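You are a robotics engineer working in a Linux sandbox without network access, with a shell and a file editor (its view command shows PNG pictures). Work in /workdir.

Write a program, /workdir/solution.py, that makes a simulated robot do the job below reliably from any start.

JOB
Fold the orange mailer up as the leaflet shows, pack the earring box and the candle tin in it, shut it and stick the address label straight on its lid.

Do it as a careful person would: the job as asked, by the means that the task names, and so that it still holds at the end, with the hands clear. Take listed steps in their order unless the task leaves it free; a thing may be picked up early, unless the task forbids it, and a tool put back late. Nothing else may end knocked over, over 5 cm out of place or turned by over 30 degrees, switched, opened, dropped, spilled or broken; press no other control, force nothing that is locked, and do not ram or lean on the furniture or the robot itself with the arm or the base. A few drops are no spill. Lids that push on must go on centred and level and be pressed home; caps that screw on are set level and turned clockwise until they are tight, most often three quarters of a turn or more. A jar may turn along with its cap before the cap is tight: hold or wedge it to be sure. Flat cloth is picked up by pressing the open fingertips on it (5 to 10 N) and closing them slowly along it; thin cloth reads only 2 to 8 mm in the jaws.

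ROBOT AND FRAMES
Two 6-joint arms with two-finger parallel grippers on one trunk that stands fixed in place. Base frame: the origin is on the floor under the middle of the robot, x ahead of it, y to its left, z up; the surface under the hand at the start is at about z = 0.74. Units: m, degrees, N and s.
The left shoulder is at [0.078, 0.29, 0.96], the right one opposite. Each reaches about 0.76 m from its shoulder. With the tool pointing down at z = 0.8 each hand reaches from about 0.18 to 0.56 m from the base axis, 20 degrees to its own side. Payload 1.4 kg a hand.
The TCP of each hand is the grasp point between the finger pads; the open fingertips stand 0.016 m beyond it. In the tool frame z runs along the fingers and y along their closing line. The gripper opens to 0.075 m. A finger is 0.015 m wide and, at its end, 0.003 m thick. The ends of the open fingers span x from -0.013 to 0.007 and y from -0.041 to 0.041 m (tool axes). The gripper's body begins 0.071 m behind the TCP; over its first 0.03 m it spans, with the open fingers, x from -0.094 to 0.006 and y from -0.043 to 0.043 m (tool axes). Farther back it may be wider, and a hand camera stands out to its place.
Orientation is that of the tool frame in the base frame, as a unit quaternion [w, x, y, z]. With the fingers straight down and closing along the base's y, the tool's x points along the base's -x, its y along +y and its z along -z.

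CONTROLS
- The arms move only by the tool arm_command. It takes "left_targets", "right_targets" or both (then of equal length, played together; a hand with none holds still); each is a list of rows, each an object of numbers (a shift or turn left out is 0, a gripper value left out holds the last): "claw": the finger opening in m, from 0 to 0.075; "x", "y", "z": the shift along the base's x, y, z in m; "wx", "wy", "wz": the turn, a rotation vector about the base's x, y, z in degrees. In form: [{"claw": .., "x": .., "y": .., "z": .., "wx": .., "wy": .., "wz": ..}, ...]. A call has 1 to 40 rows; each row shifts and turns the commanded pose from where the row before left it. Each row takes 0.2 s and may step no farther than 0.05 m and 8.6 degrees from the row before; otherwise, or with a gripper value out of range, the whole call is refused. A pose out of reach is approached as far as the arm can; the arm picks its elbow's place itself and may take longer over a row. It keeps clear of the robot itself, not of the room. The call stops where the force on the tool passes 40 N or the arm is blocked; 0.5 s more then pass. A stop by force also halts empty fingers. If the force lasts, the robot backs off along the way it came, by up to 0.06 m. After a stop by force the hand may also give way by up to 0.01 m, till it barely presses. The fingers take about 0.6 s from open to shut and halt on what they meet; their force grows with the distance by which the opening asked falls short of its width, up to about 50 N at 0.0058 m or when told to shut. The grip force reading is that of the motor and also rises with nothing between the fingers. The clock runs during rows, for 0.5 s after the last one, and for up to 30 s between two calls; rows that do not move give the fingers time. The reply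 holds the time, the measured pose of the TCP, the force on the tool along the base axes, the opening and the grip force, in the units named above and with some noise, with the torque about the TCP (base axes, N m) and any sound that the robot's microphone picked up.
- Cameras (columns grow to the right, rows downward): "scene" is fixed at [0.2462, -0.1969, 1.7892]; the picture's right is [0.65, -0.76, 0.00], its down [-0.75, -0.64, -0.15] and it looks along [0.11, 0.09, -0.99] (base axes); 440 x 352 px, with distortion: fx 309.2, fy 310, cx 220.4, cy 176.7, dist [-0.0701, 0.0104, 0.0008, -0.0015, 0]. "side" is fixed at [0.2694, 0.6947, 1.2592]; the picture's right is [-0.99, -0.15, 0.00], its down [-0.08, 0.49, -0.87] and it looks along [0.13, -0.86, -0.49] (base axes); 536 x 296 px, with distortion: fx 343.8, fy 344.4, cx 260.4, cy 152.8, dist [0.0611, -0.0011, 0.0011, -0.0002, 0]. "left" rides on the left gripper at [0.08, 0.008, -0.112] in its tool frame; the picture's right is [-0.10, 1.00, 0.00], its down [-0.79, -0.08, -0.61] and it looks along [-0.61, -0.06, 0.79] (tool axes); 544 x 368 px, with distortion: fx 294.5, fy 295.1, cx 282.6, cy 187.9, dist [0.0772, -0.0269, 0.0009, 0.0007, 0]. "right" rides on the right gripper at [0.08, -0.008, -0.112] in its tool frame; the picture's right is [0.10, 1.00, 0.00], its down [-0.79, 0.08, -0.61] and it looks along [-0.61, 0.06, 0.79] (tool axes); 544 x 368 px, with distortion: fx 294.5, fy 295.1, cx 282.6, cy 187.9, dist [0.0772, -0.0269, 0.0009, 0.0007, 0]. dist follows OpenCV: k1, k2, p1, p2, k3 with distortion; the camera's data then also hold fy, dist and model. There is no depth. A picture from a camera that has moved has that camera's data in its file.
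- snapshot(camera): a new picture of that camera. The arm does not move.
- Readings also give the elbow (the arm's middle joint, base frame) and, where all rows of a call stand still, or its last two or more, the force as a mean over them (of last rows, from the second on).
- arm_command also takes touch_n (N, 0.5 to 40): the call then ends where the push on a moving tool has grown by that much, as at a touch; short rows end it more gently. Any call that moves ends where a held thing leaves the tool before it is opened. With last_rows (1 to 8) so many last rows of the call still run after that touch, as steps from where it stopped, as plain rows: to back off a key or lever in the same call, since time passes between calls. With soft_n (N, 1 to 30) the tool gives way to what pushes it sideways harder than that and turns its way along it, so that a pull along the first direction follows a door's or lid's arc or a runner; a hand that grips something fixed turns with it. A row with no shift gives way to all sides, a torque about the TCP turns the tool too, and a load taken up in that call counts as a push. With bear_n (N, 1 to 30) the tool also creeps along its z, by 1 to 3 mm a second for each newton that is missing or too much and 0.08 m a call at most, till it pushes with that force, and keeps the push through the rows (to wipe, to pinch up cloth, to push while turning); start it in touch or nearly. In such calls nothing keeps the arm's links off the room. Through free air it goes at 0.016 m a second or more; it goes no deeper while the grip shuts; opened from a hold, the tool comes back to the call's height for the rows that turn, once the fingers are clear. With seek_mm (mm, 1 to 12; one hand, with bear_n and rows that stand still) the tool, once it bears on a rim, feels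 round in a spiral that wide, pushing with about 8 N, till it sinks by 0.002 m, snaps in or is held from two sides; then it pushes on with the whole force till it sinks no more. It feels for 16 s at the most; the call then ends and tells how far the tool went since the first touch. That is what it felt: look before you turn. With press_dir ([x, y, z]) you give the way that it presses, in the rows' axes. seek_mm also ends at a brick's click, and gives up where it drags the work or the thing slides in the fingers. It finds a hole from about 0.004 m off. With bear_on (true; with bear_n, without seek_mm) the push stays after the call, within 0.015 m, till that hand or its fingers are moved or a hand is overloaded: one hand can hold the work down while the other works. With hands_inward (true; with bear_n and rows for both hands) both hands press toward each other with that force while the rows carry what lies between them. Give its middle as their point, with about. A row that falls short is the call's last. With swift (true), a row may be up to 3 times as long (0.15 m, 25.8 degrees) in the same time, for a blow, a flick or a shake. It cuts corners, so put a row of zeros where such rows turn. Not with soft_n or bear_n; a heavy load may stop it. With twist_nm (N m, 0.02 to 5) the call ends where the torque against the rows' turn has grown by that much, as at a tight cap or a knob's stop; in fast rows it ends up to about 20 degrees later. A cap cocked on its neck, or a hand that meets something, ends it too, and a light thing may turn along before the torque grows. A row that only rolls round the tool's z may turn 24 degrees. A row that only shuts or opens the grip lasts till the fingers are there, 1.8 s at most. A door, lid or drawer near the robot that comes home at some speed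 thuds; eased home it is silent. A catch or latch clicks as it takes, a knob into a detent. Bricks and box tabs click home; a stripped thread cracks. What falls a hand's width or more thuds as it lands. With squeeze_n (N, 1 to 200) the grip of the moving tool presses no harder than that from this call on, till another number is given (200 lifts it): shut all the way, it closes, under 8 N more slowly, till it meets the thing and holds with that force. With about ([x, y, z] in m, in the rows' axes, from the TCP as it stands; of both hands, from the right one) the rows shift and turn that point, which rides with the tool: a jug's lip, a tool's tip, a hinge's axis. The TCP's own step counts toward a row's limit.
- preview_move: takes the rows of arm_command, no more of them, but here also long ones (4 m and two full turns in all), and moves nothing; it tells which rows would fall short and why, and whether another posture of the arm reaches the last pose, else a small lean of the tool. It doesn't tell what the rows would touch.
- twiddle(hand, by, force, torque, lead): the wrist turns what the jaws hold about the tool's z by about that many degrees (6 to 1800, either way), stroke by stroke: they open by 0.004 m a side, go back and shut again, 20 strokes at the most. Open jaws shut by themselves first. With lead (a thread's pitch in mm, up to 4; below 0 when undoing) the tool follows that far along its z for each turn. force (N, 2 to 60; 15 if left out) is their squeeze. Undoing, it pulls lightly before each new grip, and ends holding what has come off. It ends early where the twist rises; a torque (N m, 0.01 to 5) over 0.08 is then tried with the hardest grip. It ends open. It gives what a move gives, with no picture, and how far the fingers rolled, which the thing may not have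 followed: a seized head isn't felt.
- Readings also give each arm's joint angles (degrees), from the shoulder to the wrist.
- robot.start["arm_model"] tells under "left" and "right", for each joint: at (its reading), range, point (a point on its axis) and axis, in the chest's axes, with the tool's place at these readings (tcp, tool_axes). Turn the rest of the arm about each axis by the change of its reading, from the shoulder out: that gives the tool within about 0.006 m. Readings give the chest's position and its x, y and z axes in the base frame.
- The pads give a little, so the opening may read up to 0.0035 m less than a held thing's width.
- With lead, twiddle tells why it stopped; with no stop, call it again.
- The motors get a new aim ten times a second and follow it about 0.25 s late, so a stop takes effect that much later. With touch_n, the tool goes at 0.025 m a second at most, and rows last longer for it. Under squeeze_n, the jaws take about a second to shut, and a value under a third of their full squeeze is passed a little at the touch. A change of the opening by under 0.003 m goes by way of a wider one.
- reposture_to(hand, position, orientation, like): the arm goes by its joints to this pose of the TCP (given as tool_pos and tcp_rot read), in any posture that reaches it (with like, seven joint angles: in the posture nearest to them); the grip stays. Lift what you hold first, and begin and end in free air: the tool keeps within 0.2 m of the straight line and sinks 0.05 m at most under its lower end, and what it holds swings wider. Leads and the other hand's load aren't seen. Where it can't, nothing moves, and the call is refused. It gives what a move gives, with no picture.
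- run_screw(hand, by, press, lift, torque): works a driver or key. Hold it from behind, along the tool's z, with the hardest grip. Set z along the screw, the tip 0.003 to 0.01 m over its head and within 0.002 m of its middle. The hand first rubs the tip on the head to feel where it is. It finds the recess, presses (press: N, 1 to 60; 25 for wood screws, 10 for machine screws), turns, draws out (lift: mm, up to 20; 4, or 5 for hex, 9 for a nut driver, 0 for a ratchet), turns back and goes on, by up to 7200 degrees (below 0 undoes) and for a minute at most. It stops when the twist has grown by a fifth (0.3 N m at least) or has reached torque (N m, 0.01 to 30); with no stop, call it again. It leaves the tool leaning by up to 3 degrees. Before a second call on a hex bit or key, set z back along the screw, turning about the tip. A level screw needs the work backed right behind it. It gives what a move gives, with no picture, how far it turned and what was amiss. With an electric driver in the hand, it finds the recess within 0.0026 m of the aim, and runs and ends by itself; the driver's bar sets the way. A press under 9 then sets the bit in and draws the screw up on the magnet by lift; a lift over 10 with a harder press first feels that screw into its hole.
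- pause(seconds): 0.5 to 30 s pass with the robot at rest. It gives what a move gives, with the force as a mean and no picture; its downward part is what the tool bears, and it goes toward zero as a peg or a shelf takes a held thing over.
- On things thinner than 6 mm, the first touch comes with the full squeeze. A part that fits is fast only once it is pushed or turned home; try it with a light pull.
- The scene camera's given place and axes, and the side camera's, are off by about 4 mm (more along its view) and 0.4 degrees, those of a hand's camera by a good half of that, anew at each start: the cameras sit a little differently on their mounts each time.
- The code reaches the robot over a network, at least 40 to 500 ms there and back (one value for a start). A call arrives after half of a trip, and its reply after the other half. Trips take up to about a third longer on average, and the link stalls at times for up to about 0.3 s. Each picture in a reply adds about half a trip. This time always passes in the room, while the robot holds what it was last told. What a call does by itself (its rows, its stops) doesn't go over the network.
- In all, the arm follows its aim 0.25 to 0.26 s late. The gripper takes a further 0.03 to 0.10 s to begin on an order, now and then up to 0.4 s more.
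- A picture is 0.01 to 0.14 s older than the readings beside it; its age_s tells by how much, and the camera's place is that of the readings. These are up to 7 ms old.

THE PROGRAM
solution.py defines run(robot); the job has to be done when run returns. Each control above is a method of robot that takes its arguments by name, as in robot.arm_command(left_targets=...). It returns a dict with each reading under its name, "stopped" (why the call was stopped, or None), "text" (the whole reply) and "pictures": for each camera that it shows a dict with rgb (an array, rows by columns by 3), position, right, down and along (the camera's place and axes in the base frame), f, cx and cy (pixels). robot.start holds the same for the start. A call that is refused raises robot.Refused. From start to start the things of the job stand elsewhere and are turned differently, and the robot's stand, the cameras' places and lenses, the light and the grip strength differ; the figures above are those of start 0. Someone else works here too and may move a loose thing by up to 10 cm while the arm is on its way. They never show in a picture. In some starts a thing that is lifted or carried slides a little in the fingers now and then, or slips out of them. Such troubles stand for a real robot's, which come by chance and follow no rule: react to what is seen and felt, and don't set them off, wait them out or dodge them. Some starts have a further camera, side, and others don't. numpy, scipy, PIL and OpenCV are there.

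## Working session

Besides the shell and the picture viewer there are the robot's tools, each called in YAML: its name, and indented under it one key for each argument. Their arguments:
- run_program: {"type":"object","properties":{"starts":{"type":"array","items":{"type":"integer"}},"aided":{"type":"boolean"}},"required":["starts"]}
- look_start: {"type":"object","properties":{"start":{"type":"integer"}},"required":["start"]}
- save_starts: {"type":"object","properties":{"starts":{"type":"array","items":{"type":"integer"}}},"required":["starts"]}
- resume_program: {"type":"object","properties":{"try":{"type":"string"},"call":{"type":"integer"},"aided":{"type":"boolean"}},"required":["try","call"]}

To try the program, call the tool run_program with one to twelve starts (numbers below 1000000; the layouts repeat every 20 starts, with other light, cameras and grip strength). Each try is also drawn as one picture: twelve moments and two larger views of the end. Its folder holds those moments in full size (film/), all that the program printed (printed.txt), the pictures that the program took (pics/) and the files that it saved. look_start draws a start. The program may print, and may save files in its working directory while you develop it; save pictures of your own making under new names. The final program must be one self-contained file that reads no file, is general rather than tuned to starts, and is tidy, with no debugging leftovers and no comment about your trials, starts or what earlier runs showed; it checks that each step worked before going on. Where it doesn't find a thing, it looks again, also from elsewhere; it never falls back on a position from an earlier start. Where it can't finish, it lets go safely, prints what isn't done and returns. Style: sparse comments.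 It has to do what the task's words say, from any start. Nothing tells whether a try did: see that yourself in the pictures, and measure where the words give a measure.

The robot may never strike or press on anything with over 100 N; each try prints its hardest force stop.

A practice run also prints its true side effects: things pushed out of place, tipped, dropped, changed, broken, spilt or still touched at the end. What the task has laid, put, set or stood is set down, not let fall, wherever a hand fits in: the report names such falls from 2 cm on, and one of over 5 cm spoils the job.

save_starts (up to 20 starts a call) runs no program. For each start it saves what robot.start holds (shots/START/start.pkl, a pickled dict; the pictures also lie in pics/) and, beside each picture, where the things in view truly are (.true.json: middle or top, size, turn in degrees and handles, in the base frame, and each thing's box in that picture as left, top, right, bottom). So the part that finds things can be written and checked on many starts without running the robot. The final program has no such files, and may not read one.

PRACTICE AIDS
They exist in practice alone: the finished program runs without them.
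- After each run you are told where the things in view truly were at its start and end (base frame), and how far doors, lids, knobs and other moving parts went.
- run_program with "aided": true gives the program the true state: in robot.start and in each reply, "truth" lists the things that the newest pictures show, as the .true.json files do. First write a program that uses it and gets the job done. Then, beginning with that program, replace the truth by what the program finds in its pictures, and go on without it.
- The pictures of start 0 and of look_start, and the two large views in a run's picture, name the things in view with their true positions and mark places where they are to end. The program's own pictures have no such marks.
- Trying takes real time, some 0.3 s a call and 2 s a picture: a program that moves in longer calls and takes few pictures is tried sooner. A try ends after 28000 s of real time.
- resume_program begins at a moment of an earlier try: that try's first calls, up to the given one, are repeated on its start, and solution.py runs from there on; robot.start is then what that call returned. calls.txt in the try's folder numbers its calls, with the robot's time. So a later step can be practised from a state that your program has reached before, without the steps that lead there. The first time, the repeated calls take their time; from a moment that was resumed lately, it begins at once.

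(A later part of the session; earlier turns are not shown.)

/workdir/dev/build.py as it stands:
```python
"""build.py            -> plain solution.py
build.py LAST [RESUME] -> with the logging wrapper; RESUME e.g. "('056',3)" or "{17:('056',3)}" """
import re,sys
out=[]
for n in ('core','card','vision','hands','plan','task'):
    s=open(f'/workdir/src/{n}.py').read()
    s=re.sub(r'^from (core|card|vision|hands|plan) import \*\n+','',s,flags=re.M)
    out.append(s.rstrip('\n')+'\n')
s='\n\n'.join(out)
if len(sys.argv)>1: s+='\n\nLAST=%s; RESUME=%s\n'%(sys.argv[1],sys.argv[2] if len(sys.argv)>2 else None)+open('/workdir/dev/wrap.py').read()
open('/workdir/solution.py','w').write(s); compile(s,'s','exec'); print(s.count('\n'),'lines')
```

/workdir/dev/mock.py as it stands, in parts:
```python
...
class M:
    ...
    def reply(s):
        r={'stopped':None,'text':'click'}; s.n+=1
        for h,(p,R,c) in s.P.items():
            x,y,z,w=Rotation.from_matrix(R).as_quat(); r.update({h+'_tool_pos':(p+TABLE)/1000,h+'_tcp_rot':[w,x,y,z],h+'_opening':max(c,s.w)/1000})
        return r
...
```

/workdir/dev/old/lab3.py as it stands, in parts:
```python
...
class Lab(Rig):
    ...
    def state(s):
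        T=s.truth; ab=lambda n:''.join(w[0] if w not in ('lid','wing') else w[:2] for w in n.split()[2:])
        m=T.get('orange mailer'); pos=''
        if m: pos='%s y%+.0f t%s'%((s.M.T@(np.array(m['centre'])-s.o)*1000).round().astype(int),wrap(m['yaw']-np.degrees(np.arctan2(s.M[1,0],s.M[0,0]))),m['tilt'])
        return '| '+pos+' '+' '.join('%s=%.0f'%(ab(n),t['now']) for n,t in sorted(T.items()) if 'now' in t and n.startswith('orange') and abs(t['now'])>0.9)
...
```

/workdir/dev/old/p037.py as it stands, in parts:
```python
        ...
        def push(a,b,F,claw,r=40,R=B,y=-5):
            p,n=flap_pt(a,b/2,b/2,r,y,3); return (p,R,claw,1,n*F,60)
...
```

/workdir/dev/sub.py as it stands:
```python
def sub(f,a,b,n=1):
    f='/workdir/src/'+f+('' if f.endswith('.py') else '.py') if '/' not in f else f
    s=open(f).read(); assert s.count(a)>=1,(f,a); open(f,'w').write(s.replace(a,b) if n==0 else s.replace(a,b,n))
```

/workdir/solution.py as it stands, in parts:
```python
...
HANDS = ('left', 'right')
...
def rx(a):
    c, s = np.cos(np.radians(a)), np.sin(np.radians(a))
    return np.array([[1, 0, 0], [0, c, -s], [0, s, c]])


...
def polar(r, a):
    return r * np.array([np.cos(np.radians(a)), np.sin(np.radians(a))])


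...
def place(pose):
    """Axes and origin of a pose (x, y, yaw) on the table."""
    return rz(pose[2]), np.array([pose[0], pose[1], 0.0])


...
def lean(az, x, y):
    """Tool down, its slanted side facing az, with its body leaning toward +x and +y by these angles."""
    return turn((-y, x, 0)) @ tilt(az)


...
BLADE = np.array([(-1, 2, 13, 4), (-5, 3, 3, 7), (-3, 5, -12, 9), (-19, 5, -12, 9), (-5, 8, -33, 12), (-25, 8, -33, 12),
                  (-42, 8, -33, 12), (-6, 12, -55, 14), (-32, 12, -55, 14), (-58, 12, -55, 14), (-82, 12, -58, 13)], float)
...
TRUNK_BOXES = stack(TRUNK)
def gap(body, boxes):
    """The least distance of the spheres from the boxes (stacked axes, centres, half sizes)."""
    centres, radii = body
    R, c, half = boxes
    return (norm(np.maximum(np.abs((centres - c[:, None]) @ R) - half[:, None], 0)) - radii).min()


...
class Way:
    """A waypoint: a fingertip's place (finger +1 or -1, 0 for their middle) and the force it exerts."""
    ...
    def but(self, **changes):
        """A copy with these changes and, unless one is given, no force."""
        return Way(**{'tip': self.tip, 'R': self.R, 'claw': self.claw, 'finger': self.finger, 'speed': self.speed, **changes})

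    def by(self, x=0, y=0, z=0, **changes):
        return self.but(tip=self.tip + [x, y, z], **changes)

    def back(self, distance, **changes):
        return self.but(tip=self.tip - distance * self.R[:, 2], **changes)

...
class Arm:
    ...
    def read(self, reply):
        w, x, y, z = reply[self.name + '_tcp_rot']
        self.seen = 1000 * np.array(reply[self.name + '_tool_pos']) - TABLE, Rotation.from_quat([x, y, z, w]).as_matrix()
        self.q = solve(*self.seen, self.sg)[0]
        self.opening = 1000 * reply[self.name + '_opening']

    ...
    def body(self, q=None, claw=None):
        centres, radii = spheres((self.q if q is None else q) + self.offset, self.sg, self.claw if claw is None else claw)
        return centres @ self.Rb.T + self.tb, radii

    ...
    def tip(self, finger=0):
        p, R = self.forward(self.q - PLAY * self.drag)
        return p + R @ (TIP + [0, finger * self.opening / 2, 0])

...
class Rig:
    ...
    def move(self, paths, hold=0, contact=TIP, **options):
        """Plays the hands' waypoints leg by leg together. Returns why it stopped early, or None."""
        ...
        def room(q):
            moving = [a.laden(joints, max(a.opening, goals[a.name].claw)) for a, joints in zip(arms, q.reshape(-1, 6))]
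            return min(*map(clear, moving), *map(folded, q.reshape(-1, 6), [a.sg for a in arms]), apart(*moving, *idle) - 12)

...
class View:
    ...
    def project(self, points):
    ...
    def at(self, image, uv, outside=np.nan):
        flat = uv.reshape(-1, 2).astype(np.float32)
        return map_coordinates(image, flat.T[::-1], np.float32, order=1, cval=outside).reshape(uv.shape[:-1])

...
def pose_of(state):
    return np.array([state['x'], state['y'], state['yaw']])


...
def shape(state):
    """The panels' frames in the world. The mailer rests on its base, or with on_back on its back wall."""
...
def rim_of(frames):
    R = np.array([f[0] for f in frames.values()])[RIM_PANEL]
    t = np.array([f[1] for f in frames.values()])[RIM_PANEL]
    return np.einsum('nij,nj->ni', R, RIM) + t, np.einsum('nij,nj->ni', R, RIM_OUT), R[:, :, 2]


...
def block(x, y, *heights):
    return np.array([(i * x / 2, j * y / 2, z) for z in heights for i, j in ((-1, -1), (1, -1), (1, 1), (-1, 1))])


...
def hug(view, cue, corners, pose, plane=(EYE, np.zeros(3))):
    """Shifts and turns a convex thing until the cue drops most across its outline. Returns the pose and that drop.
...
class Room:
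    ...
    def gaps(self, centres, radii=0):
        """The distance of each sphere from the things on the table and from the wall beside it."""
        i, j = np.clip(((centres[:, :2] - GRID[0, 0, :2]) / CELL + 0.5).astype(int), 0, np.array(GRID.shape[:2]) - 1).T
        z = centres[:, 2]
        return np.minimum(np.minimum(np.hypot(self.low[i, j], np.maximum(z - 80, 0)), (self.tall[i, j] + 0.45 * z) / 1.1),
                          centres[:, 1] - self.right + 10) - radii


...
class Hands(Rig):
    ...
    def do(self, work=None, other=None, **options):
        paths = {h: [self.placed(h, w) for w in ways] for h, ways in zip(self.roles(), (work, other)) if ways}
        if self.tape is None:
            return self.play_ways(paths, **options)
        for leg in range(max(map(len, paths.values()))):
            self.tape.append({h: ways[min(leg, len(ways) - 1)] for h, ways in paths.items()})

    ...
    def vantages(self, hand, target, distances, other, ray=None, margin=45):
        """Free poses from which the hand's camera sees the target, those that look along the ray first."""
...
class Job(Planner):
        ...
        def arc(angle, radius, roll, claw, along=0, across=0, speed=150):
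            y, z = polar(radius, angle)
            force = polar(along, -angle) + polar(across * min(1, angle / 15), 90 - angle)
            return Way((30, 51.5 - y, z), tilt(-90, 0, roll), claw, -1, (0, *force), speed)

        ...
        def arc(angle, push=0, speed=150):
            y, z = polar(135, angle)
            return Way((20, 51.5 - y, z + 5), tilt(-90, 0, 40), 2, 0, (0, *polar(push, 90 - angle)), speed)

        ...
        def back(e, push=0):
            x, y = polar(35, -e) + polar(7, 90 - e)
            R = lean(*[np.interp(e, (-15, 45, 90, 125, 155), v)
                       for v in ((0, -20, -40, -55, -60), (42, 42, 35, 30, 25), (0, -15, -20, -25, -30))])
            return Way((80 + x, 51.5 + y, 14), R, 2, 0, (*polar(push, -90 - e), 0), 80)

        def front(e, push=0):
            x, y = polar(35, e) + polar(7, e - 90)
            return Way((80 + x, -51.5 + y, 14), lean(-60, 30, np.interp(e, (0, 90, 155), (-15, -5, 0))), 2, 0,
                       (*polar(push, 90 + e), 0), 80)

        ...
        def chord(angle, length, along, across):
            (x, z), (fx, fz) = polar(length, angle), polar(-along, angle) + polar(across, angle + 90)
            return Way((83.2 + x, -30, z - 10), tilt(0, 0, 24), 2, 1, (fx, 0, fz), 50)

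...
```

```bash
cd /workdir && cp -r src /tmp/src_before && cat > /tmp/e.py <<'E'
import sys; sys.path.insert(0,'/workdir/dev')
from sub import sub
sub('core',"""            stop, short = reply['stopped'], re.search(r'out of reach.*?row (\\d+).*?short by ([\\d.]+) m and ([\\d.]+)', reply['text'])
""","""            stop = reply['stopped']
            short = re.search(r'out of reach.*?row (\\d+).*?short by ([\\d.]+) m and ([\\d.]+)', reply['text'])
""")
sub('vision',"""    blue = np.diff(view.at(view.rgb[..., 2], view.project(points)[:, None] + normal[:, None] * (miss[:, None] + around)[..., None]))
    blue = np.maximum(np.nan_to_num(blue), 0)
""","""    across = view.project(points)[:, None] + normal[:, None] * (miss[:, None] + around)[..., None]
    blue = np.maximum(np.nan_to_num(np.diff(view.at(view.rgb[..., 2], across))), 0)
""")
sub('vision',"""        motion = np.array([(rim_of(shape({**state, n: state[n] + 0.01}))[0] - mid) * 100 for n in names]).reshape(count, len(mid), 3)
""","""        motion = np.reshape([(rim_of(shape({**state, n: state[n] + 0.01}))[0] - mid) * 100 for n in names],
                            (count, len(mid), 3))
""")
sub('hands',"""                self.move({hand: [here.back(25).by(z=np.clip(80 - here.tip[2], 15, 60)), here.back(40).by(z=max(95 - here.tip[2], 20))]},
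                          squeeze_n=200)
""","""                self.move({hand: [here.back(25).by(z=np.clip(80 - here.tip[2], 15, 60)),
                                  here.back(40).by(z=max(95 - here.tip[2], 20))]}, squeeze_n=200)
""")
sub('hands',"""for n in group} for group in groups for share in (0, 0.5, 1)]""","""for n in group}
                    for group in groups for share in (0, 0.5, 1)]""")
sub('hands',"""        arm, R, t = self.arms[hand], *place(pose_of(self.state))
        ways, joints = zip(*islice(self.vantages(hand, t + R @ [0, 40, 0], (250, 400), self.arms[HANDS[hand == 'left']].body()), 120))
""","""        arm, other, (R, t) = self.arms[hand], self.arms[HANDS[hand == 'left']], place(pose_of(self.state))
        ways, joints = zip(*islice(self.vantages(hand, t + R @ [0, 40, 0], (250, 400), other.body()), 120))
""")
sub('plan',"""            yield min(self.room.gaps(centres, radii).min(), gap((centres, radii), TRUNK_BOXES), (links[0][:, 2] - links[1]).min()) + 6
""","""            yield min(self.room.gaps(centres, radii).min(), gap((centres, radii), TRUNK_BOXES),
                      (links[0][:, 2] - links[1]).min()) + 6
""")
sub('plan',"""        return hold, hold.but(tip=(hold.tip[0] + 25 * end * slant, -52, 80), R=rx(14 * overhung) @ hold.R, claw=46 - 12 * overhung)
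""","""        return hold, Way((hold.tip[0] + 25 * end * slant, -52, 80), rx(14 * overhung) @ hold.R, 46 - 12 * overhung, speed=60)
""")
sub('plan',"""speed=80), over.but(tip=hold.tip + (0, -30 * slope, 0))], settle=True)""","""speed=80),
                       over.but(tip=hold.tip + (0, -30 * slope, 0))], settle=True)""")
sub('plan',"""        self.do(other=[hold, hold.by(y=-5, claw=over.claw - 8)], hold=2)
        self.do(other=[over.but(tip=hold.tip + (0, -6, 14), claw=over.claw - 8), over.by(y=-8, z=5, claw=over.claw - 8, speed=120)])
""","""        over = over.but(claw=over.claw - 8)
        self.do(other=[hold, hold.by(y=-5, claw=over.claw)], hold=2)
        self.do(other=[over.but(tip=hold.tip + (0, -6, 14)), over.by(y=-8, z=5, speed=120)])
""")
sub('plan',"""[0], w.claw) for h, w in ways.items()]
                for centres""","""[0], w.claw)
                          for h, w in ways.items()]
                for centres""")
sub('task',"""5, 2.5, 40)] + [arc(a, 159""","""5, 2.5, 40)]
                    + [arc(a, 159""")
sub('task',"""        self.do([front(120), front(80), front(55), front(55).but(tip=(145, -15, 37), speed=150), front(55).but(tip=(160, -15, 70), speed=150)])
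""","""        self.do([front(120), front(80), front(55)]
                + [front(55).but(tip=tip, speed=150) for tip in ((145, -15, 37), (160, -15, 70))])
""")
sub('task',"""chord(38, 117, 3, 2.4), push(50""","""chord(38, 117, 3, 2.4),
                 push(50""")
sub('task',"""lean(-way, *polar(55, -way)), 2, 0, (*polar""","""lean(-way, *polar(55, -way)), 2, 0,
                       (*polar""")
sub('task',"""                card = [np.r_[0, np.flatnonzero(row > 0) / 4] for row in view.at(view.vote, view.project(columns @ axes.T + origin), 0)]
""","""                votes = view.at(view.vote, view.project(columns @ axes.T + origin), 0)
                card = [np.r_[0, np.flatnonzero(row > 0) / 4] for row in votes]
""")
sub('task',"""            margin = min(2 * min(rooms), *[min(gap(b, TRUNK_BOXES), self.room.gaps(b[0][22:], b[1][22:]).min()) + 6 for b in bodies])
""","""            gaps = [min(gap(body, TRUNK_BOXES), self.room.gaps(*body)[2 * len(BLADE):].min()) for body in bodies]
            margin = min(2 * min(rooms), min(gaps) + 6)
""")
sub('task',"""np.array([0, 0, spin]), plane) for spin in""","""np.array([0, 0, spin]), plane)
                          for spin in""")
sub('task',"""        pose, drop = max((hug(view, -view.orange / 0.15, block(56, 76, 60), expected) for view in map(self.view, HANDS)), key=second)
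""","""        pose, drop = max((hug(view, -view.orange / 0.15, block(56, 76, 60), expected)
                          for view in map(self.view, HANDS)), key=second)
""")
E
python /tmp/e.py; python dev/build.py; awk 'length>128{print NR": "$0}' solution.py; cat > /tmp/u.py <<'E'
import re,ast,collections
s=open('/workdir/solution.py').read()
t=ast.parse(s)
names=collections.Counter(re.findall(r'[A-Za-z_]\w*',s))
for n in ast.walk(t):
    if isinstance(n,(ast.FunctionDef,ast.ClassDef)) and names[n.name]<2: print('unused',n.name)
    if isinstance(n,ast.Name) and isinstance(n.ctx,ast.Store) and names[n.id]<2: print('unused var',n.id)
    if isinstance(n,ast.alias) and names[n.asname or n.name]<2: print('import',n.name)
E
python /tmp/u.py; (OMP_NUM_THREADS=1 python dev/mock.py 9 16  > /tmp/m1 &  OMP_NUM_THREADS=1 python dev/mock.py 0 10 > /tmp/m2; wait); cat /tmp/m1 /tmp/m2
```

```text
2351 lines
947:         score = np.min([(mean(red, 0, 10) - mean(red, 17, 22)) / 0.16, (mean(view.light, 0, 10) - mean(view.light, 17, 21)) / 0.3,
unused run
9 front 363 pps30 30 30 s25 25 s30 30 30 30 28 p28 p25 25 s30 17 17 27  | t 805 calls 333 pics 109 cpu 12 bad 0
16 front 168 ss17 21 17 s19 s24 s11 s30 30 30 30 p30 ps30 30 s30 s18 18 20  | t 875 calls 360 pics 128 cpu 27 bad 0
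0 front 207 pps30 30 30 s24 24 s30 25 30 30 30 p30 p22 30 17 s19 19 29  | t 822 calls 335 pics 109 cpu 18 bad 0
10 front 258 pps30 30 30 ps11 s26 s14 p19 28 30 25 p25 ps30 30 s27 s19 19 19  | t 905 calls 384 pics 122 cpu 26 bad 0
```

run_program:
  starts: [1000,1001,1002,1003,1004,1005,1006,1007,1008,1009]
  aided: false

```text
start 1000: the program ran to its end; ended at 1169 s after 654 calls; force stops 0; side effects: none; picture: runs/084_start1000/film.png
truly, at the start (base frame, m): orange mailer middle [0.478, -0.007, 0.741], turned -167.0 degrees; earring box middle [0.396, 0.225, 0.748], turned 75.0 degrees; orange mailer inside top [0.479, -0.011, 0.743], turned -167.0 degrees; candle tin middle [0.5, 0.194, 0.748], turned -84.0 degrees; address label middle [0.456, -0.447, 0.815], turned -67.0 degrees; orange mailer right lid wing middle [0.425, -0.184, 0.741], turned to 0.0 degrees (shut 90.0, open 0.0); orange mailer right back ear middle [0.397, -0.108, 0.741], turned to 0.0 degrees (shut 90.0, open 0.0); chimney middle [0.359, 0.455, 0.76], turned -90.0 degrees; chimney middle [0.359, 0.405, 0.76], turned -90.0 degrees; gravestone middle [0.359, 0.52, 0.766], turned -90.0 degrees; roof bat middle [0.417, 0.425, 0.775], turned -90.0 degrees; orange mailer right inner wall middle [0.307, -0.048, 0.742], turned to 0.0 degrees (shut 90.0, open 0.0); orange mailer right wall top middle [0.337, -0.041, 0.742], turned to 0.0 degrees (shut 90.0, open 0.0); dead tree middle [0.417, 0.51, 0.778], turned -90.0 degrees; orange mailer right outer wall middle [0.369, -0.033, 0.742], turned to 0.0 degrees (shut 90.0, open 0.0); orange mailer lid middle [0.516, -0.162, 0.741], turned to -0.0 degrees (shut 90.0, open 0.0)
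truly, at the end (base frame, m): orange mailer middle [0.419, -0.022, 0.741], turned -61.0 degrees; earring box middle [0.43, -0.051, 0.751], turned 28.0 degrees; orange mailer inside top [0.423, -0.02, 0.743], turned -61.0 degrees; candle tin middle [0.401, 0.001, 0.751], turned -109.0 degrees; address label middle [0.436, -0.031, 0.799], turned -62.0 degrees; orange mailer left wall top middle [0.381, 0.049, 0.799], turned to 92.0 degrees (shut 90.0, open 0.0); chimney middle [0.359, 0.405, 0.76], turned -90.0 degrees; orange mailer left front ear middle [0.355, 0.035, 0.77], turned to 89.4 degrees (shut 90.0, open 0.0); orange mailer left outer wall middle [0.379, 0.052, 0.771], turned to 89.5 degrees (shut 90.0, open 0.0); orange mailer front wall middle [0.373, -0.046, 0.77], turned to 88.8 degrees (shut 90.0, open 0.0); orange mailer left inner wall middle [0.383, 0.046, 0.771], turned to 87.3 degrees (shut 90.0, open 0.0); orange mailer tuck flap middle [0.376, -0.045, 0.77], turned to 88.3 degrees (shut 90.0, open 0.0); orange mailer left lid wing middle [0.387, 0.04, 0.776], turned to 97.9 degrees (shut 90.0, open 0.0); orange mailer left back ear middle [0.406, 0.062, 0.769], turned to 89.5 degrees (shut 90.0, open 0.0); orange mailer right front ear middle [0.432, -0.106, 0.77], turned to 89.4 degrees (shut 90.0, open 0.0); chimney middle [0.359, 0.455, 0.76], turned -90.0 degrees
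truly, parts that move: orange mailer right lid wing turns from 90 (shut) to 0 (open) degrees: 0 at the start, 0 to 172 on the way, 103.1 at the end; orange mailer right back ear turns from 90 (shut) to 0 (open) degrees: 0 at the start, -1.1 to 156 on the way, 89.4 at the end; orange mailer right inner wall turns from 90 (shut) to 0 (open) degrees: 0 at the start, 0 to 110.5 on the way, 87.3 at the end; orange mailer right wall top turns from 90 (shut) to 0 (open) degrees: 0 at the start, 0 to 94.3 on the way, 92 at the end; orange mailer right outer wall turns from 90 (shut) to 0 (open) degrees: 0 at the start, -0.2 to 90.5 on the way, 89.5 at the end; orange mailer lid turns from 90 (shut) to 0 (open) degrees: -0 at the start, -11 to 93.4 on the way, 91.2 at the end; orange mailer back wall turns from 90 (shut) to 0 (open) degrees: -0 at the start, -0 to 138.3 on the way, 91.3 at the end; orange mailer tuck flap turns from 90 (shut) to 0 (open) degrees: 0 at the start, -0.1 to 124.6 on the way, 88.3 at the end
the mailer has been moved
Done.

start 1001: the program ran to its end; ended at 1358 s after 632 calls; force stops 0; side effects: none; picture: runs/084_start1001/film.png
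truly, at the start (base frame, m): orange mailer middle [0.514, 0.015, 0.741], turned 38.0 degrees; earring box middle [0.492, 0.439, 0.748], turned -172.0 degrees; orange mailer inside top [0.512, 0.019, 0.743], turned 38.0 degrees; candle tin middle [0.51, 0.315, 0.748], turned 132.0 degrees; address label middle [0.574, -0.257, 0.815], turned -78.0 degrees; orange mailer left inner wall middle [0.375, -0.092, 0.741], turned to -0.0 degrees (shut 90.0, open 0.0); orange mailer left wall top middle [0.4, -0.073, 0.741], turned to -0.0 degrees (shut 90.0, open 0.0); orange mailer left back ear middle [0.385, 0.016, 0.741], turned to 0.0 degrees (shut 90.0, open 0.0); chimney middle [0.459, 0.555, 0.76], turned -90.0 degrees; orange mailer left outer wall middle [0.425, -0.053, 0.741], turned to -0.0 degrees (shut 90.0, open 0.0); chimney middle [0.459, 0.605, 0.76], turned -90.0 degrees; orange mailer left lid wing middle [0.343, 0.085, 0.741], turned to 0.0 degrees (shut 90.0, open 0.0); gravestone middle [0.459, 0.67, 0.766], turned -90.0 degrees; roof bat middle [0.517, 0.575, 0.775], turned -90.0 degrees; orange mailer left front ear middle [0.482, -0.11, 0.741], turned to -0.0 degrees (shut 90.0, open 0.0); dead tree middle [0.517, 0.66, 0.778], turned -90.0 degrees
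truly, at the end (base frame, m): orange mailer middle [0.461, 0.064, 0.741], turned -80.0 degrees; earring box middle [0.458, 0.032, 0.751], turned -169.0 degrees; orange mailer inside top [0.465, 0.064, 0.743], turned -80.0 degrees; candle tin middle [0.447, 0.091, 0.751], turned 130.0 degrees; address label middle [0.467, 0.055, 0.799], turned -80.0 degrees; orange mailer left front ear middle [0.418, 0.137, 0.77], turned to 89.4 degrees (shut 90.0, open 0.0); orange mailer left wall top middle [0.447, 0.143, 0.799], turned to 91.0 degrees (shut 90.0, open 0.0); orange mailer left outer wall middle [0.447, 0.146, 0.771], turned to 89.5 degrees (shut 90.0, open 0.0); orange mailer left inner wall middle [0.448, 0.139, 0.771], turned to 88.3 degrees (shut 90.0, open 0.0); orange mailer left lid wing middle [0.45, 0.131, 0.776], turned to 99.5 degrees (shut 90.0, open 0.0); orange mailer front wall middle [0.41, 0.055, 0.77], turned to 88.8 degrees (shut 90.0, open 0.0); orange mailer tuck flap middle [0.413, 0.055, 0.769], turned to 88.2 degrees (shut 90.0, open 0.0); orange mailer left back ear middle [0.475, 0.147, 0.769], turned to 89.5 degrees (shut 90.0, open 0.0); orange mailer lid middle [0.461, 0.064, 0.797], turned to 91.3 degrees (shut 90.0, open 0.0); orange mailer right front ear middle [0.445, -0.02, 0.77], turned to 89.4 degrees (shut 90.0, open 0.0); orange mailer right wall top middle [0.474, -0.015, 0.799], turned to 90.5 degrees (shut 90.0, open 0.0)
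truly, parts that move: orange mailer left inner wall turns from 90 (shut) to 0 (open) degrees: -0 at the start, -0 to 106.9 on the way, 88.3 at the end; orange mailer left wall top turns from 90 (shut) to 0 (open) degrees: -0 at the start, -0 to 98.1 on the way, 91 at the end; orange mailer left back ear turns from 90 (shut) to 0 (open) degrees: 0 at the start, -1.1 to 151.6 on the way, 89.5 at the end; orange mailer left outer wall turns from 90 (shut) to 0 (open) degrees: -0 at the start, -0.1 to 90.4 on the way, 89.5 at the end; orange mailer left lid wing turns from 90 (shut) to 0 (open) degrees: 0 at the start, -1.4 to 166.2 on the way, 99.5 at the end; orange mailer left front ear turns from 90 (shut) to 0 (open) degrees: -0 at the start, -0.1 to 160.5 on the way, 89.4 at the end; orange mailer back wall turns from 90 (shut) to 0 (open) degrees: -0 at the start, -0 to 138 on the way, 91.3 at the end; orange mailer tuck flap turns from 90 (shut) to 0 (open) degrees: -0 at the start, -0.1 to 120.9 on the way, 88.2 at the end
Done.

start 1002: the program ran to its end; ended at 1150 s after 623 calls; force stops 0; side effects: none; picture: runs/084_start1002/film.png
truly, at the start (base frame, m): orange mailer middle [0.384, 0.085, 0.741], turned -102.0 degrees; earring box middle [0.327, 0.313, 0.748], turned -176.0 degrees; orange mailer inside top [0.388, 0.084, 0.743], turned -102.0 degrees; candle tin middle [0.39, 0.391, 0.748], turned 168.0 degrees; address label middle [0.556, -0.298, 0.815], turned -92.0 degrees; orange mailer right front ear middle [0.285, 0.001, 0.741], turned to -0.0 degrees (shut 90.0, open 0.0); orange mailer left front ear middle [0.329, 0.202, 0.741], turned to -0.0 degrees (shut 90.0, open 0.0); orange mailer right wall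 top middle [0.353, -0.057, 0.741], turned to -0.0 degrees (shut 90.0, open 0.0); orange mailer right inner wall middle [0.347, -0.088, 0.741], turned to -0.0 degrees (shut 90.0, open 0.0); orange mailer right outer wall middle [0.36, -0.025, 0.741], turned to -0.0 degrees (shut 90.0, open 0.0); orange mailer left inner wall middle [0.422, 0.257, 0.741], turned to -0.0 degrees (shut 90.0, open 0.0); orange mailer left wall top middle [0.415, 0.226, 0.741], turned to -0.0 degrees (shut 90.0, open 0.0); orange mailer left outer wall middle [0.408, 0.195, 0.741], turned to -0.0 degrees (shut 90.0, open 0.0); orange mailer front wall middle [0.306, 0.102, 0.741], turned to 0.0 degrees (shut 90.0, open 0.0); orange mailer right back ear middle [0.44, -0.032, 0.741], turned to 0.0 degrees (shut 90.0, open 0.0); orange mailer back wall middle [0.463, 0.067, 0.741], turned to -0.0 degrees (shut 90.0, open 0.0)
truly, at the end (base frame, m): orange mailer middle [0.401, 0.023, 0.741], turned -60.0 degrees; earring box middle [0.412, -0.008, 0.751], turned -150.0 degrees; orange mailer inside top [0.405, 0.025, 0.743], turned -60.0 degrees; candle tin middle [0.378, 0.043, 0.751], turned -177.0 degrees; address label middle [0.415, 0.012, 0.799], turned -60.0 degrees; orange mailer left wall top middle [0.361, 0.092, 0.799], turned to 92.5 degrees (shut 90.0, open 0.0); orange mailer left front ear middle [0.336, 0.078, 0.769], turned to 89.4 degrees (shut 90.0, open 0.0); orange mailer left outer wall middle [0.359, 0.095, 0.771], turned to 89.5 degrees (shut 90.0, open 0.0); orange mailer left inner wall middle [0.363, 0.089, 0.771], turned to 86.8 degrees (shut 90.0, open 0.0); orange mailer left lid wing middle [0.368, 0.083, 0.776], turned to 98.4 degrees (shut 90.0, open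 0.0); orange mailer left back ear middle [0.386, 0.107, 0.769], turned to 89.4 degrees (shut 90.0, open 0.0); orange mailer front wall middle [0.357, -0.003, 0.77], turned to 89.9 degrees (shut 90.0, open 0.0); orange mailer lid middle [0.402, 0.024, 0.797], turned to 92.2 degrees (shut 90.0, open 0.0); orange mailer tuck flap middle [0.359, -0.001, 0.769], turned to 87.2 degrees (shut 90.0, open 0.0); orange mailer right front ear middle [0.416, -0.061, 0.769], turned to 89.4 degrees (shut 90.0, open 0.0); orange mailer right wall top middle [0.442, -0.046, 0.799], turned to 92.6 degrees (shut 90.0, open 0.0)
truly, parts that move: orange mailer right front ear turns from 90 (shut) to 0 (open) degrees: -0 at the start, -0 to 161.8 on the way, 89.4 at the end; orange mailer left front ear turns from 90 (shut) to 0 (open) degrees: -0 at the start, -0 to 161.3 on the way, 89.4 at the end; orange mailer right wall top turns from 90 (shut) to 0 (open) degrees: -0 at the start, -0 to 94.3 on the way, 92.6 at the end; orange mailer right inner wall turns from 90 (shut) to 0 (open) degrees: -0 at the start, -0 to 105.7 on the way, 86.7 at the end; orange mailer right outer wall turns from 90 (shut) to 0 (open) degrees: -0 at the start, -0.2 to 90.4 on the way, 89.5 at the end; orange mailer left inner wall turns from 90 (shut) to 0 (open) degrees: -0 at the start, -0 to 108.6 on the way, 86.8 at the end; orange mailer left wall top turns from 90 (shut) to 0 (open) degrees: -0 at the start, -0 to 98.2 on the way, 92.5 at the end; orange mailer left outer wall turns from 90 (shut) to 0 (open) degrees: -0 at the start, -0.2 to 90.4 on the way, 89.5 at the end
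Done.

start 1003: the program ran to its end; ended at 1329 s after 649 calls; force stops 0; side effects: none; picture: runs/084_start1003/film.png
truly, at the start (base frame, m): orange mailer middle [0.395, -0.127, 0.741], turned 54.0 degrees; earring box middle [0.526, 0.298, 0.748], turned 3.0 degrees; orange mailer inside top [0.392, -0.125, 0.743], turned 54.0 degrees; candle tin middle [0.352, 0.142, 0.748], turned -50.0 degrees; address label middle [0.501, -0.37, 0.815], turned -57.0 degrees; orange mailer right lid wing middle [0.321, 0.042, 0.741], turned to 0.0 degrees (shut 90.0, open 0.0); orange mailer right back ear middle [0.392, 0.002, 0.741], turned to 0.0 degrees (shut 90.0, open 0.0); orange mailer tuck flap middle [0.206, 0.012, 0.741], turned to -0.0 degrees (shut 90.0, open 0.0); orange mailer left outer wall middle [0.328, -0.218, 0.741], turned to -0.0 degrees (shut 90.0, open 0.0); orange mailer lid middle [0.267, -0.033, 0.741], turned to -0.0 degrees (shut 90.0, open 0.0); orange mailer left wall top middle [0.309, -0.244, 0.741], turned to -0.0 degrees (shut 90.0, open 0.0); orange mailer left inner wall middle [0.291, -0.269, 0.741], turned to 0.0 degrees (shut 90.0, open 0.0); orange mailer left back ear middle [0.271, -0.163, 0.741], turned to 0.0 degrees (shut 90.0, open 0.0); orange mailer left front ear middle [0.398, -0.257, 0.741], turned to -0.0 degrees (shut 90.0, open 0.0); orange mailer back wall middle [0.33, -0.08, 0.741], turned to -0.0 degrees (shut 90.0, open 0.0); orange mailer front wall middle [0.46, -0.175, 0.741], turned to 0.0 degrees (shut 90.0, open 0.0)
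truly, at the end (base frame, m): orange mailer middle [0.395, -0.082, 0.741], turned -61.0 degrees; earring box middle [0.405, -0.11, 0.751], turned 28.0 degrees; orange mailer inside top [0.399, -0.08, 0.743], turned -61.0 degrees; candle tin middle [0.376, -0.058, 0.751], turned 19.0 degrees; address label middle [0.403, -0.092, 0.799], turned -61.0 degrees; orange mailer front wall middle [0.35, -0.107, 0.77], turned to 88.7 degrees (shut 90.0, open 0.0); orange mailer tuck flap middle [0.352, -0.105, 0.769], turned to 88.2 degrees (shut 90.0, open 0.0); orange mailer right front ear middle [0.408, -0.166, 0.77], turned to 89.4 degrees (shut 90.0, open 0.0); orange mailer lid middle [0.396, -0.082, 0.797], turned to 91.3 degrees (shut 90.0, open 0.0); orange mailer right wall top middle [0.434, -0.152, 0.799], turned to 92.7 degrees (shut 90.0, open 0.0); orange mailer left front ear middle [0.331, -0.025, 0.77], turned to 89.4 degrees (shut 90.0, open 0.0); orange mailer left wall top middle [0.357, -0.011, 0.799], turned to 93.1 degrees (shut 90.0, open 0.0); orange mailer right lid wing middle [0.429, -0.141, 0.777], turned to 102.0 degrees (shut 90.0, open 0.0); orange mailer right inner wall middle [0.432, -0.149, 0.771], turned to 86.6 degrees (shut 90.0, open 0.0); orange mailer right outer wall middle [0.435, -0.155, 0.771], turned to 89.5 degrees (shut 90.0, open 0.0); orange mailer left lid wing middle [0.363, -0.02, 0.776], turned to 97.7 degrees (shut 90.0, open 0.0)
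truly, parts that move: orange mailer right lid wing turns from 90 (shut) to 0 (open) degrees: 0 at the start, 0 to 170.4 on the way, 102 at the end; orange mailer right back ear turns from 90 (shut) to 0 (open) degrees: 0 at the start, -5.3 to 150.6 on the way, 89.5 at the end; orange mailer tuck flap turns from 90 (shut) to 0 (open) degrees: -0 at the start, -0.1 to 116 on the way, 88.2 at the end; orange mailer left outer wall turns from 90 (shut) to 0 (open) degrees: -0 at the start, -0.3 to 90.4 on the way, 89.5 at the end; orange mailer lid turns from 90 (shut) to 0 (open) degrees: -0 at the start, -9.3 to 96 on the way, 91.3 at the end; orange mailer left wall top turns from 90 (shut) to 0 (open) degrees: -0 at the start, -0 to 98.1 on the way, 93.1 at the end; orange mailer left inner wall turns from 90 (shut) to 0 (open) degrees: 0 at the start, 0 to 112.2 on the way, 86.2 at the end; orange mailer left back ear turns from 90 (shut) to 0 (open) degrees: 0 at the start, -0.5 to 157 on the way, 89.5 at the end
the candle tin is not between the fingers
Done.

start 1004: the program ran to its end; ended at 1232 s after 617 calls; force stops 0; side effects: none; picture: runs/084_start1004/film.png
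truly, at the start (base frame, m): orange mailer middle [0.487, -0.067, 0.741], turned -65.0 degrees; earring box middle [0.509, 0.159, 0.748], turned -143.0 degrees; orange mailer inside top [0.491, -0.065, 0.743], turned -65.0 degrees; candle tin middle [0.5, 0.27, 0.748], turned -48.0 degrees; address label middle [0.563, -0.369, 0.815], turned -68.0 degrees; orange mailer left inner wall middle [0.412, 0.093, 0.741], turned to -0.0 degrees (shut 90.0, open 0.0); orange mailer left wall top middle [0.425, 0.064, 0.741], turned to -0.0 degrees (shut 90.0, open 0.0); orange mailer left front ear middle [0.372, -0.008, 0.741], turned to -0.0 degrees (shut 90.0, open 0.0); orange mailer left outer wall middle [0.439, 0.035, 0.741], turned to -0.0 degrees (shut 90.0, open 0.0); orange mailer front wall middle [0.415, -0.101, 0.741], turned to 0.0 degrees (shut 90.0, open 0.0); orange mailer left back ear middle [0.515, 0.06, 0.741], turned to 0.0 degrees (shut 90.0, open 0.0); orange mailer right front ear middle [0.46, -0.193, 0.741], turned to -0.0 degrees (shut 90.0, open 0.0); orange mailer right outer wall middle [0.535, -0.168, 0.741], turned to -0.0 degrees (shut 90.0, open 0.0); orange mailer left lid wing middle [0.592, 0.086, 0.741], turned to 0.0 degrees (shut 90.0, open 0.0); orange mailer back wall middle [0.56, -0.032, 0.741], turned to -0.0 degrees (shut 90.0, open 0.0); orange mailer right wall top middle [0.549, -0.198, 0.741], turned to -0.0 degrees (shut 90.0, open 0.0)
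truly, at the end (base frame, m): orange mailer middle [0.404, 0.025, 0.741], turned -63.0 degrees; earring box middle [0.418, 0.0, 0.751], turned -153.0 degrees; orange mailer inside top [0.407, 0.027, 0.743], turned -63.0 degrees; candle tin middle [0.384, 0.05, 0.751], turned -15.0 degrees; address label middle [0.413, 0.011, 0.799], turned -61.0 degrees; orange mailer left wall top middle [0.367, 0.096, 0.799], turned to 92.6 degrees (shut 90.0, open 0.0); orange mailer left front ear middle [0.341, 0.082, 0.769], turned to 89.4 degrees (shut 90.0, open 0.0); orange mailer left outer wall middle [0.365, 0.099, 0.771], turned to 89.5 degrees (shut 90.0, open 0.0); orange mailer left inner wall middle [0.369, 0.093, 0.771], turned to 86.6 degrees (shut 90.0, open 0.0); orange mailer left lid wing middle [0.374, 0.085, 0.777], turned to 102.6 degrees (shut 90.0, open 0.0); orange mailer left back ear middle [0.392, 0.109, 0.769], turned to 89.5 degrees (shut 90.0, open 0.0); orange mailer front wall middle [0.358, 0.001, 0.77], turned to 89.0 degrees (shut 90.0, open 0.0); orange mailer right front ear middle [0.415, -0.06, 0.769], turned to 89.4 degrees (shut 90.0, open 0.0); orange mailer tuck flap middle [0.36, 0.002, 0.769], turned to 88.1 degrees (shut 90.0, open 0.0); orange mailer lid middle [0.404, 0.025, 0.797], turned to 91.4 degrees (shut 90.0, open 0.0); orange mailer right wall top middle [0.441, -0.046, 0.799], turned to 92.2 degrees (shut 90.0, open 0.0)
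truly, parts that move: orange mailer left inner wall turns from 90 (shut) to 0 (open) degrees: -0 at the start, -0 to 107.1 on the way, 86.6 at the end; orange mailer left wall top turns from 90 (shut) to 0 (open) degrees: -0 at the start, -0 to 98.1 on the way, 92.6 at the end; orange mailer left front ear turns from 90 (shut) to 0 (open) degrees: -0 at the start, -0 to 160.5 on the way, 89.4 at the end; orange mailer left outer wall turns from 90 (shut) to 0 (open) degrees: -0 at the start, -0.3 to 90.4 on the way, 89.5 at the end; orange mailer front wall turns from 90 (shut) to 0 (open) degrees: 0 at the start, 0 to 105.7 on the way, 89 at the end; orange mailer left back ear turns from 90 (shut) to 0 (open) degrees: 0 at the start, -0.6 to 150.1 on the way, 89.5 at the end; orange mailer right front ear turns from 90 (shut) to 0 (open) degrees: -0 at the start, -0 to 162.4 on the way, 89.4 at the end; orange mailer right outer wall turns from 90 (shut) to 0 (open) degrees: -0 at the start, -0.2 to 90.5 on the way, 89.5 at the end
Done.

start 1005: the program ran to its end; ended at 1300 s after 665 calls; force stops 0; side effects: none; picture: runs/084_start1005/film.png
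truly, at the start (base frame, m): orange mailer middle [0.326, -0.079, 0.741], turned -56.0 degrees; earring box middle [0.432, 0.186, 0.748], turned 62.0 degrees; orange mailer inside top [0.329, -0.076, 0.743], turned -56.0 degrees; candle tin middle [0.411, 0.35, 0.748], turned 77.0 degrees; address label middle [0.332, -0.368, 0.815], turned -114.0 degrees; orange mailer left back ear middle [0.334, 0.051, 0.741], turned to 0.0 degrees (shut 90.0, open 0.0); orange mailer left inner wall middle [0.227, 0.067, 0.741], turned to -0.0 degrees (shut 90.0, open 0.0); orange mailer left wall top middle [0.244, 0.041, 0.741], turned to -0.0 degrees (shut 90.0, open 0.0); orange mailer left lid wing middle [0.406, 0.088, 0.741], turned to 0.0 degrees (shut 90.0, open 0.0); orange mailer left outer wall middle [0.263, 0.014, 0.741], turned to -0.0 degrees (shut 90.0, open 0.0); orange mailer back wall middle [0.393, -0.033, 0.741], turned to -0.0 degrees (shut 90.0, open 0.0); orange mailer front wall middle [0.26, -0.124, 0.741], turned to 0.0 degrees (shut 90.0, open 0.0); orange mailer left front ear middle [0.203, -0.038, 0.741], turned to -0.0 degrees (shut 90.0, open 0.0); orange mailer lid middle [0.458, 0.011, 0.741], turned to -0.0 degrees (shut 90.0, open 0.0); orange mailer right front ear middle [0.318, -0.208, 0.741], turned to -0.0 degrees (shut 90.0, open 0.0); orange mailer right outer wall middle [0.389, -0.172, 0.741], turned to -0.0 degrees (shut 90.0, open 0.0)
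truly, at the end (base frame, m): orange mailer middle [0.418, 0.018, 0.741], turned -72.0 degrees; earring box middle [0.421, -0.012, 0.751], turned -163.0 degrees; orange mailer inside top [0.422, 0.019, 0.743], turned -72.0 degrees; candle tin middle [0.399, 0.045, 0.751], turned 60.0 degrees; address label middle [0.423, 0.001, 0.799], turned -72.0 degrees; orange mailer left wall top middle [0.393, 0.094, 0.799], turned to 92.5 degrees (shut 90.0, open 0.0); orange mailer left front ear middle [0.365, 0.084, 0.77], turned to 89.4 degrees (shut 90.0, open 0.0); label feeder middle [0.374, -0.386, 0.777], turned -113.0 degrees; orange mailer left outer wall middle [0.392, 0.097, 0.771], turned to 89.5 degrees (shut 90.0, open 0.0); orange mailer left inner wall middle [0.394, 0.09, 0.771], turned to 86.8 degrees (shut 90.0, open 0.0); orange mailer left lid wing middle [0.397, 0.085, 0.776], turned to 95.0 degrees (shut 90.0, open 0.0); orange mailer left back ear middle [0.42, 0.103, 0.769], turned to 89.5 degrees (shut 90.0, open 0.0); orange mailer right front ear middle [0.415, -0.068, 0.77], turned to 89.4 degrees (shut 90.0, open 0.0); chimney middle [0.359, 0.455, 0.76], turned -90.0 degrees; orange mailer front wall middle [0.368, 0.001, 0.77], turned to 88.9 degrees (shut 90.0, open 0.0); orange mailer tuck flap middle [0.371, 0.002, 0.769], turned to 88.2 degrees (shut 90.0, open 0.0)
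truly, parts that move: orange mailer left back ear turns from 90 (shut) to 0 (open) degrees: 0 at the start, 0 to 157.2 on the way, 89.5 at the end; orange mailer left inner wall turns from 90 (shut) to 0 (open) degrees: -0 at the start, -0 to 109.7 on the way, 86.8 at the end; orange mailer left wall top turns from 90 (shut) to 0 (open) degrees: -0 at the start, -0 to 97.7 on the way, 92.5 at the end; orange mailer left lid wing turns from 90 (shut) to 0 (open) degrees: 0 at the start, -1 to 159.3 on the way, 95 at the end; orange mailer left outer wall turns from 90 (shut) to 0 (open) degrees: -0 at the start, -0.3 to 90.5 on the way, 89.5 at the end; orange mailer back wall turns from 90 (shut) to 0 (open) degrees: -0 at the start, -0 to 138.2 on the way, 91.3 at the end; orange mailer front wall turns from 90 (shut) to 0 (open) degrees: 0 at the start, 0 to 106.3 on the way, 88.9 at the end; orange mailer left front ear turns from 90 (shut) to 0 (open) degrees: -0 at the start, -0 to 161 on the way, 89.4 at the end
a move through free air was stopped: stopped in row 13 (left hand): the held thing left the tool; the commanded pose is now the measured one
Done.

start 1006: the program ran to its end; ended at 1299 s after 673 calls; force stops 0; side effects: none; picture: runs/084_start1006/film.png
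truly, at the start (base frame, m): orange mailer middle [0.348, 0.02, 0.741], turned -101.0 degrees; earring box middle [0.346, 0.303, 0.748], turned 72.0 degrees; orange mailer inside top [0.351, 0.019, 0.743], turned -101.0 degrees; candle tin middle [0.461, 0.278, 0.748], turned 61.0 degrees; address label middle [0.534, -0.235, 0.815], turned -52.0 degrees; orange mailer right wall top middle [0.321, -0.122, 0.741], turned to -0.0 degrees (shut 90.0, open 0.0); orange mailer right outer wall middle [0.327, -0.09, 0.741], turned to -0.0 degrees (shut 90.0, open 0.0); orange mailer right inner wall middle [0.315, -0.153, 0.741], turned to -0.0 degrees (shut 90.0, open 0.0); orange mailer right front ear middle [0.251, -0.066, 0.741], turned to -0.0 degrees (shut 90.0, open 0.0); orange mailer right back ear middle [0.406, -0.095, 0.741], turned to 0.0 degrees (shut 90.0, open 0.0); orange mailer front wall middle [0.269, 0.035, 0.741], turned to 0.0 degrees (shut 90.0, open 0.0); orange mailer back wall middle [0.427, 0.005, 0.741], turned to -0.0 degrees (shut 90.0, open 0.0); orange mailer right lid wing middle [0.487, -0.101, 0.741], turned to 0.0 degrees (shut 90.0, open 0.0); orange mailer left front ear middle [0.289, 0.135, 0.741], turned to -0.0 degrees (shut 90.0, open 0.0); orange mailer left wall top middle [0.374, 0.163, 0.741], turned to -0.0 degrees (shut 90.0, open 0.0); orange mailer left inner wall middle [0.38, 0.193, 0.741], turned to -0.0 degrees (shut 90.0, open 0.0)
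truly, at the end (base frame, m): orange mailer middle [0.405, 0.022, 0.741], turned -60.0 degrees; earring box middle [0.418, -0.008, 0.751], turned 29.0 degrees; orange mailer inside top [0.408, 0.024, 0.743], turned -60.0 degrees; candle tin middle [0.389, 0.042, 0.751], turned 87.0 degrees; address label middle [0.417, 0.01, 0.799], turned -60.0 degrees; orange mailer left wall top middle [0.365, 0.092, 0.799], turned to 91.1 degrees (shut 90.0, open 0.0); orange mailer left front ear middle [0.339, 0.077, 0.769], turned to 89.4 degrees (shut 90.0, open 0.0); orange mailer left outer wall middle [0.363, 0.094, 0.771], turned to 89.5 degrees (shut 90.0, open 0.0); orange mailer left inner wall middle [0.366, 0.088, 0.771], turned to 88.2 degrees (shut 90.0, open 0.0); orange mailer left lid wing middle [0.371, 0.082, 0.776], turned to 98.3 degrees (shut 90.0, open 0.0); orange mailer left back ear middle [0.389, 0.106, 0.769], turned to 89.5 degrees (shut 90.0, open 0.0); orange mailer lid middle [0.405, 0.022, 0.797], turned to 91.4 degrees (shut 90.0, open 0.0); orange mailer front wall middle [0.36, -0.004, 0.77], turned to 89.0 degrees (shut 90.0, open 0.0); orange mailer tuck flap middle [0.362, -0.002, 0.769], turned to 88.1 degrees (shut 90.0, open 0.0); orange mailer right front ear middle [0.419, -0.062, 0.769], turned to 89.4 degrees (shut 90.0, open 0.0); orange mailer right wall top middle [0.445, -0.047, 0.799], turned to 92.8 degrees (shut 90.0, open 0.0)
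truly, parts that move: orange mailer right wall top turns from 90 (shut) to 0 (open) degrees: -0 at the start, -0 to 94.3 on the way, 92.8 at the end; orange mailer right outer wall turns from 90 (shut) to 0 (open) degrees: -0 at the start, -0.2 to 90.5 on the way, 89.5 at the end; orange mailer right inner wall turns from 90 (shut) to 0 (open) degrees: -0 at the start, -0 to 109.7 on the way, 86.5 at the end; orange mailer right front ear turns from 90 (shut) to 0 (open) degrees: -0 at the start, -0 to 160.5 on the way, 89.4 at the end; orange mailer right back ear turns from 90 (shut) to 0 (open) degrees: 0 at the start, -4.2 to 156.7 on the way, 89.5 at the end; orange mailer front wall turns from 90 (shut) to 0 (open) degrees: 0 at the start, 0 to 105.8 on the way, 89 at the end; orange mailer back wall turns from 90 (shut) to 0 (open) degrees: -0 at the start, -0 to 138 on the way, 91.2 at the end; orange mailer right lid wing turns from 90 (shut) to 0 (open) degrees: 0 at the start, 0 to 172 on the way, 103.1 at the end
a move was stopped: stopped in row 2 (left hand): the held thing left the tool; the commanded pose is now the measured one
Done.

start 1007: the program ran to its end; ended at 1232 s after 660 calls; force stops 0; side effects: none; picture: runs/084_start1007/film.png
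truly, at the start (base frame, m): orange mailer middle [0.339, -0.036, 0.741], turned -99.0 degrees; earring box middle [0.455, 0.224, 0.748], turned 114.0 degrees; orange mailer inside top [0.343, -0.036, 0.743], turned -99.0 degrees; candle tin middle [0.361, 0.219, 0.748], turned 85.0 degrees; address label middle [0.435, -0.358, 0.815], turned -76.0 degrees; orange mailer left front ear middle [0.278, 0.078, 0.741], turned to -0.0 degrees (shut 90.0, open 0.0); orange mailer left inner wall middle [0.368, 0.138, 0.741], turned to -0.0 degrees (shut 90.0, open 0.0); orange mailer left wall top middle [0.363, 0.107, 0.741], turned to -0.0 degrees (shut 90.0, open 0.0); orange mailer left outer wall middle [0.358, 0.075, 0.741], turned to -0.0 degrees (shut 90.0, open 0.0); orange mailer left back ear middle [0.434, 0.052, 0.741], turned to 0.0 degrees (shut 90.0, open 0.0); orange mailer right wall top middle [0.316, -0.178, 0.741], turned to -0.0 degrees (shut 90.0, open 0.0); orange mailer right outer wall middle [0.321, -0.147, 0.741], turned to -0.0 degrees (shut 90.0, open 0.0); orange mailer front wall middle [0.26, -0.022, 0.741], turned to 0.0 degrees (shut 90.0, open 0.0); orange mailer right inner wall middle [0.31, -0.21, 0.741], turned to -0.0 degrees (shut 90.0, open 0.0); orange mailer right front ear middle [0.245, -0.124, 0.741], turned to -0.0 degrees (shut 90.0, open 0.0); orange mailer right back ear middle [0.401, -0.15, 0.741], turned to 0.0 degrees (shut 90.0, open 0.0)
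truly, at the end (base frame, m): orange mailer middle [0.403, 0.016, 0.741], turned -69.0 degrees; earring box middle [0.405, -0.015, 0.751], turned -159.0 degrees; orange mailer inside top [0.407, 0.017, 0.743], turned -69.0 degrees; candle tin middle [0.383, 0.04, 0.751], turned 55.0 degrees; address label middle [0.413, 0.007, 0.799], turned -68.0 degrees; orange mailer left wall top middle [0.374, 0.091, 0.799], turned to 93.1 degrees (shut 90.0, open 0.0); orange mailer left front ear middle [0.347, 0.08, 0.77], turned to 89.4 degrees (shut 90.0, open 0.0); orange mailer left outer wall middle [0.373, 0.094, 0.771], turned to 89.5 degrees (shut 90.0, open 0.0); orange mailer left inner wall middle [0.376, 0.087, 0.771], turned to 86.2 degrees (shut 90.0, open 0.0); orange mailer left lid wing middle [0.379, 0.081, 0.776], turned to 95.7 degrees (shut 90.0, open 0.0); orange mailer left back ear middle [0.401, 0.101, 0.769], turned to 89.5 degrees (shut 90.0, open 0.0); chimney middle [0.359, 0.405, 0.76], turned -90.0 degrees; orange mailer front wall middle [0.355, -0.003, 0.77], turned to 88.8 degrees (shut 90.0, open 0.0); orange mailer right front ear middle [0.405, -0.069, 0.77], turned to 89.4 degrees (shut 90.0, open 0.0); orange mailer tuck flap middle [0.358, -0.002, 0.769], turned to 88.2 degrees (shut 90.0, open 0.0); orange mailer lid middle [0.404, 0.016, 0.797], turned to 91.3 degrees (shut 90.0, open 0.0)
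truly, parts that move: orange mailer left front ear turns from 90 (shut) to 0 (open) degrees: -0 at the start, -0 to 161.4 on the way, 89.4 at the end; orange mailer left inner wall turns from 90 (shut) to 0 (open) degrees: -0 at the start, -0 to 108.4 on the way, 86.2 at the end; orange mailer left wall top turns from 90 (shut) to 0 (open) degrees: -0 at the start, -0.1 to 98.4 on the way, 93.1 at the end; orange mailer left outer wall turns from 90 (shut) to 0 (open) degrees: -0 at the start, -0.2 to 90.4 on the way, 89.5 at the end; orange mailer left back ear turns from 90 (shut) to 0 (open) degrees: 0 at the start, 0 to 158.6 on the way, 89.5 at the end; orange mailer right wall top turns from 90 (shut) to 0 (open) degrees: -0 at the start, -0.1 to 94.3 on the way, 93.1 at the end; orange mailer right outer wall turns from 90 (shut) to 0 (open) degrees: -0 at the start, -0.2 to 90.5 on the way, 89.5 at the end; orange mailer front wall turns from 90 (shut) to 0 (open) degrees: 0 at the start, 0 to 106 on the way, 88.8 at the end
Done.

start 1008: the program ran to its end; ended at 1047 s after 604 calls; force stops 0; side effects: none; picture: runs/084_start1008/film.png
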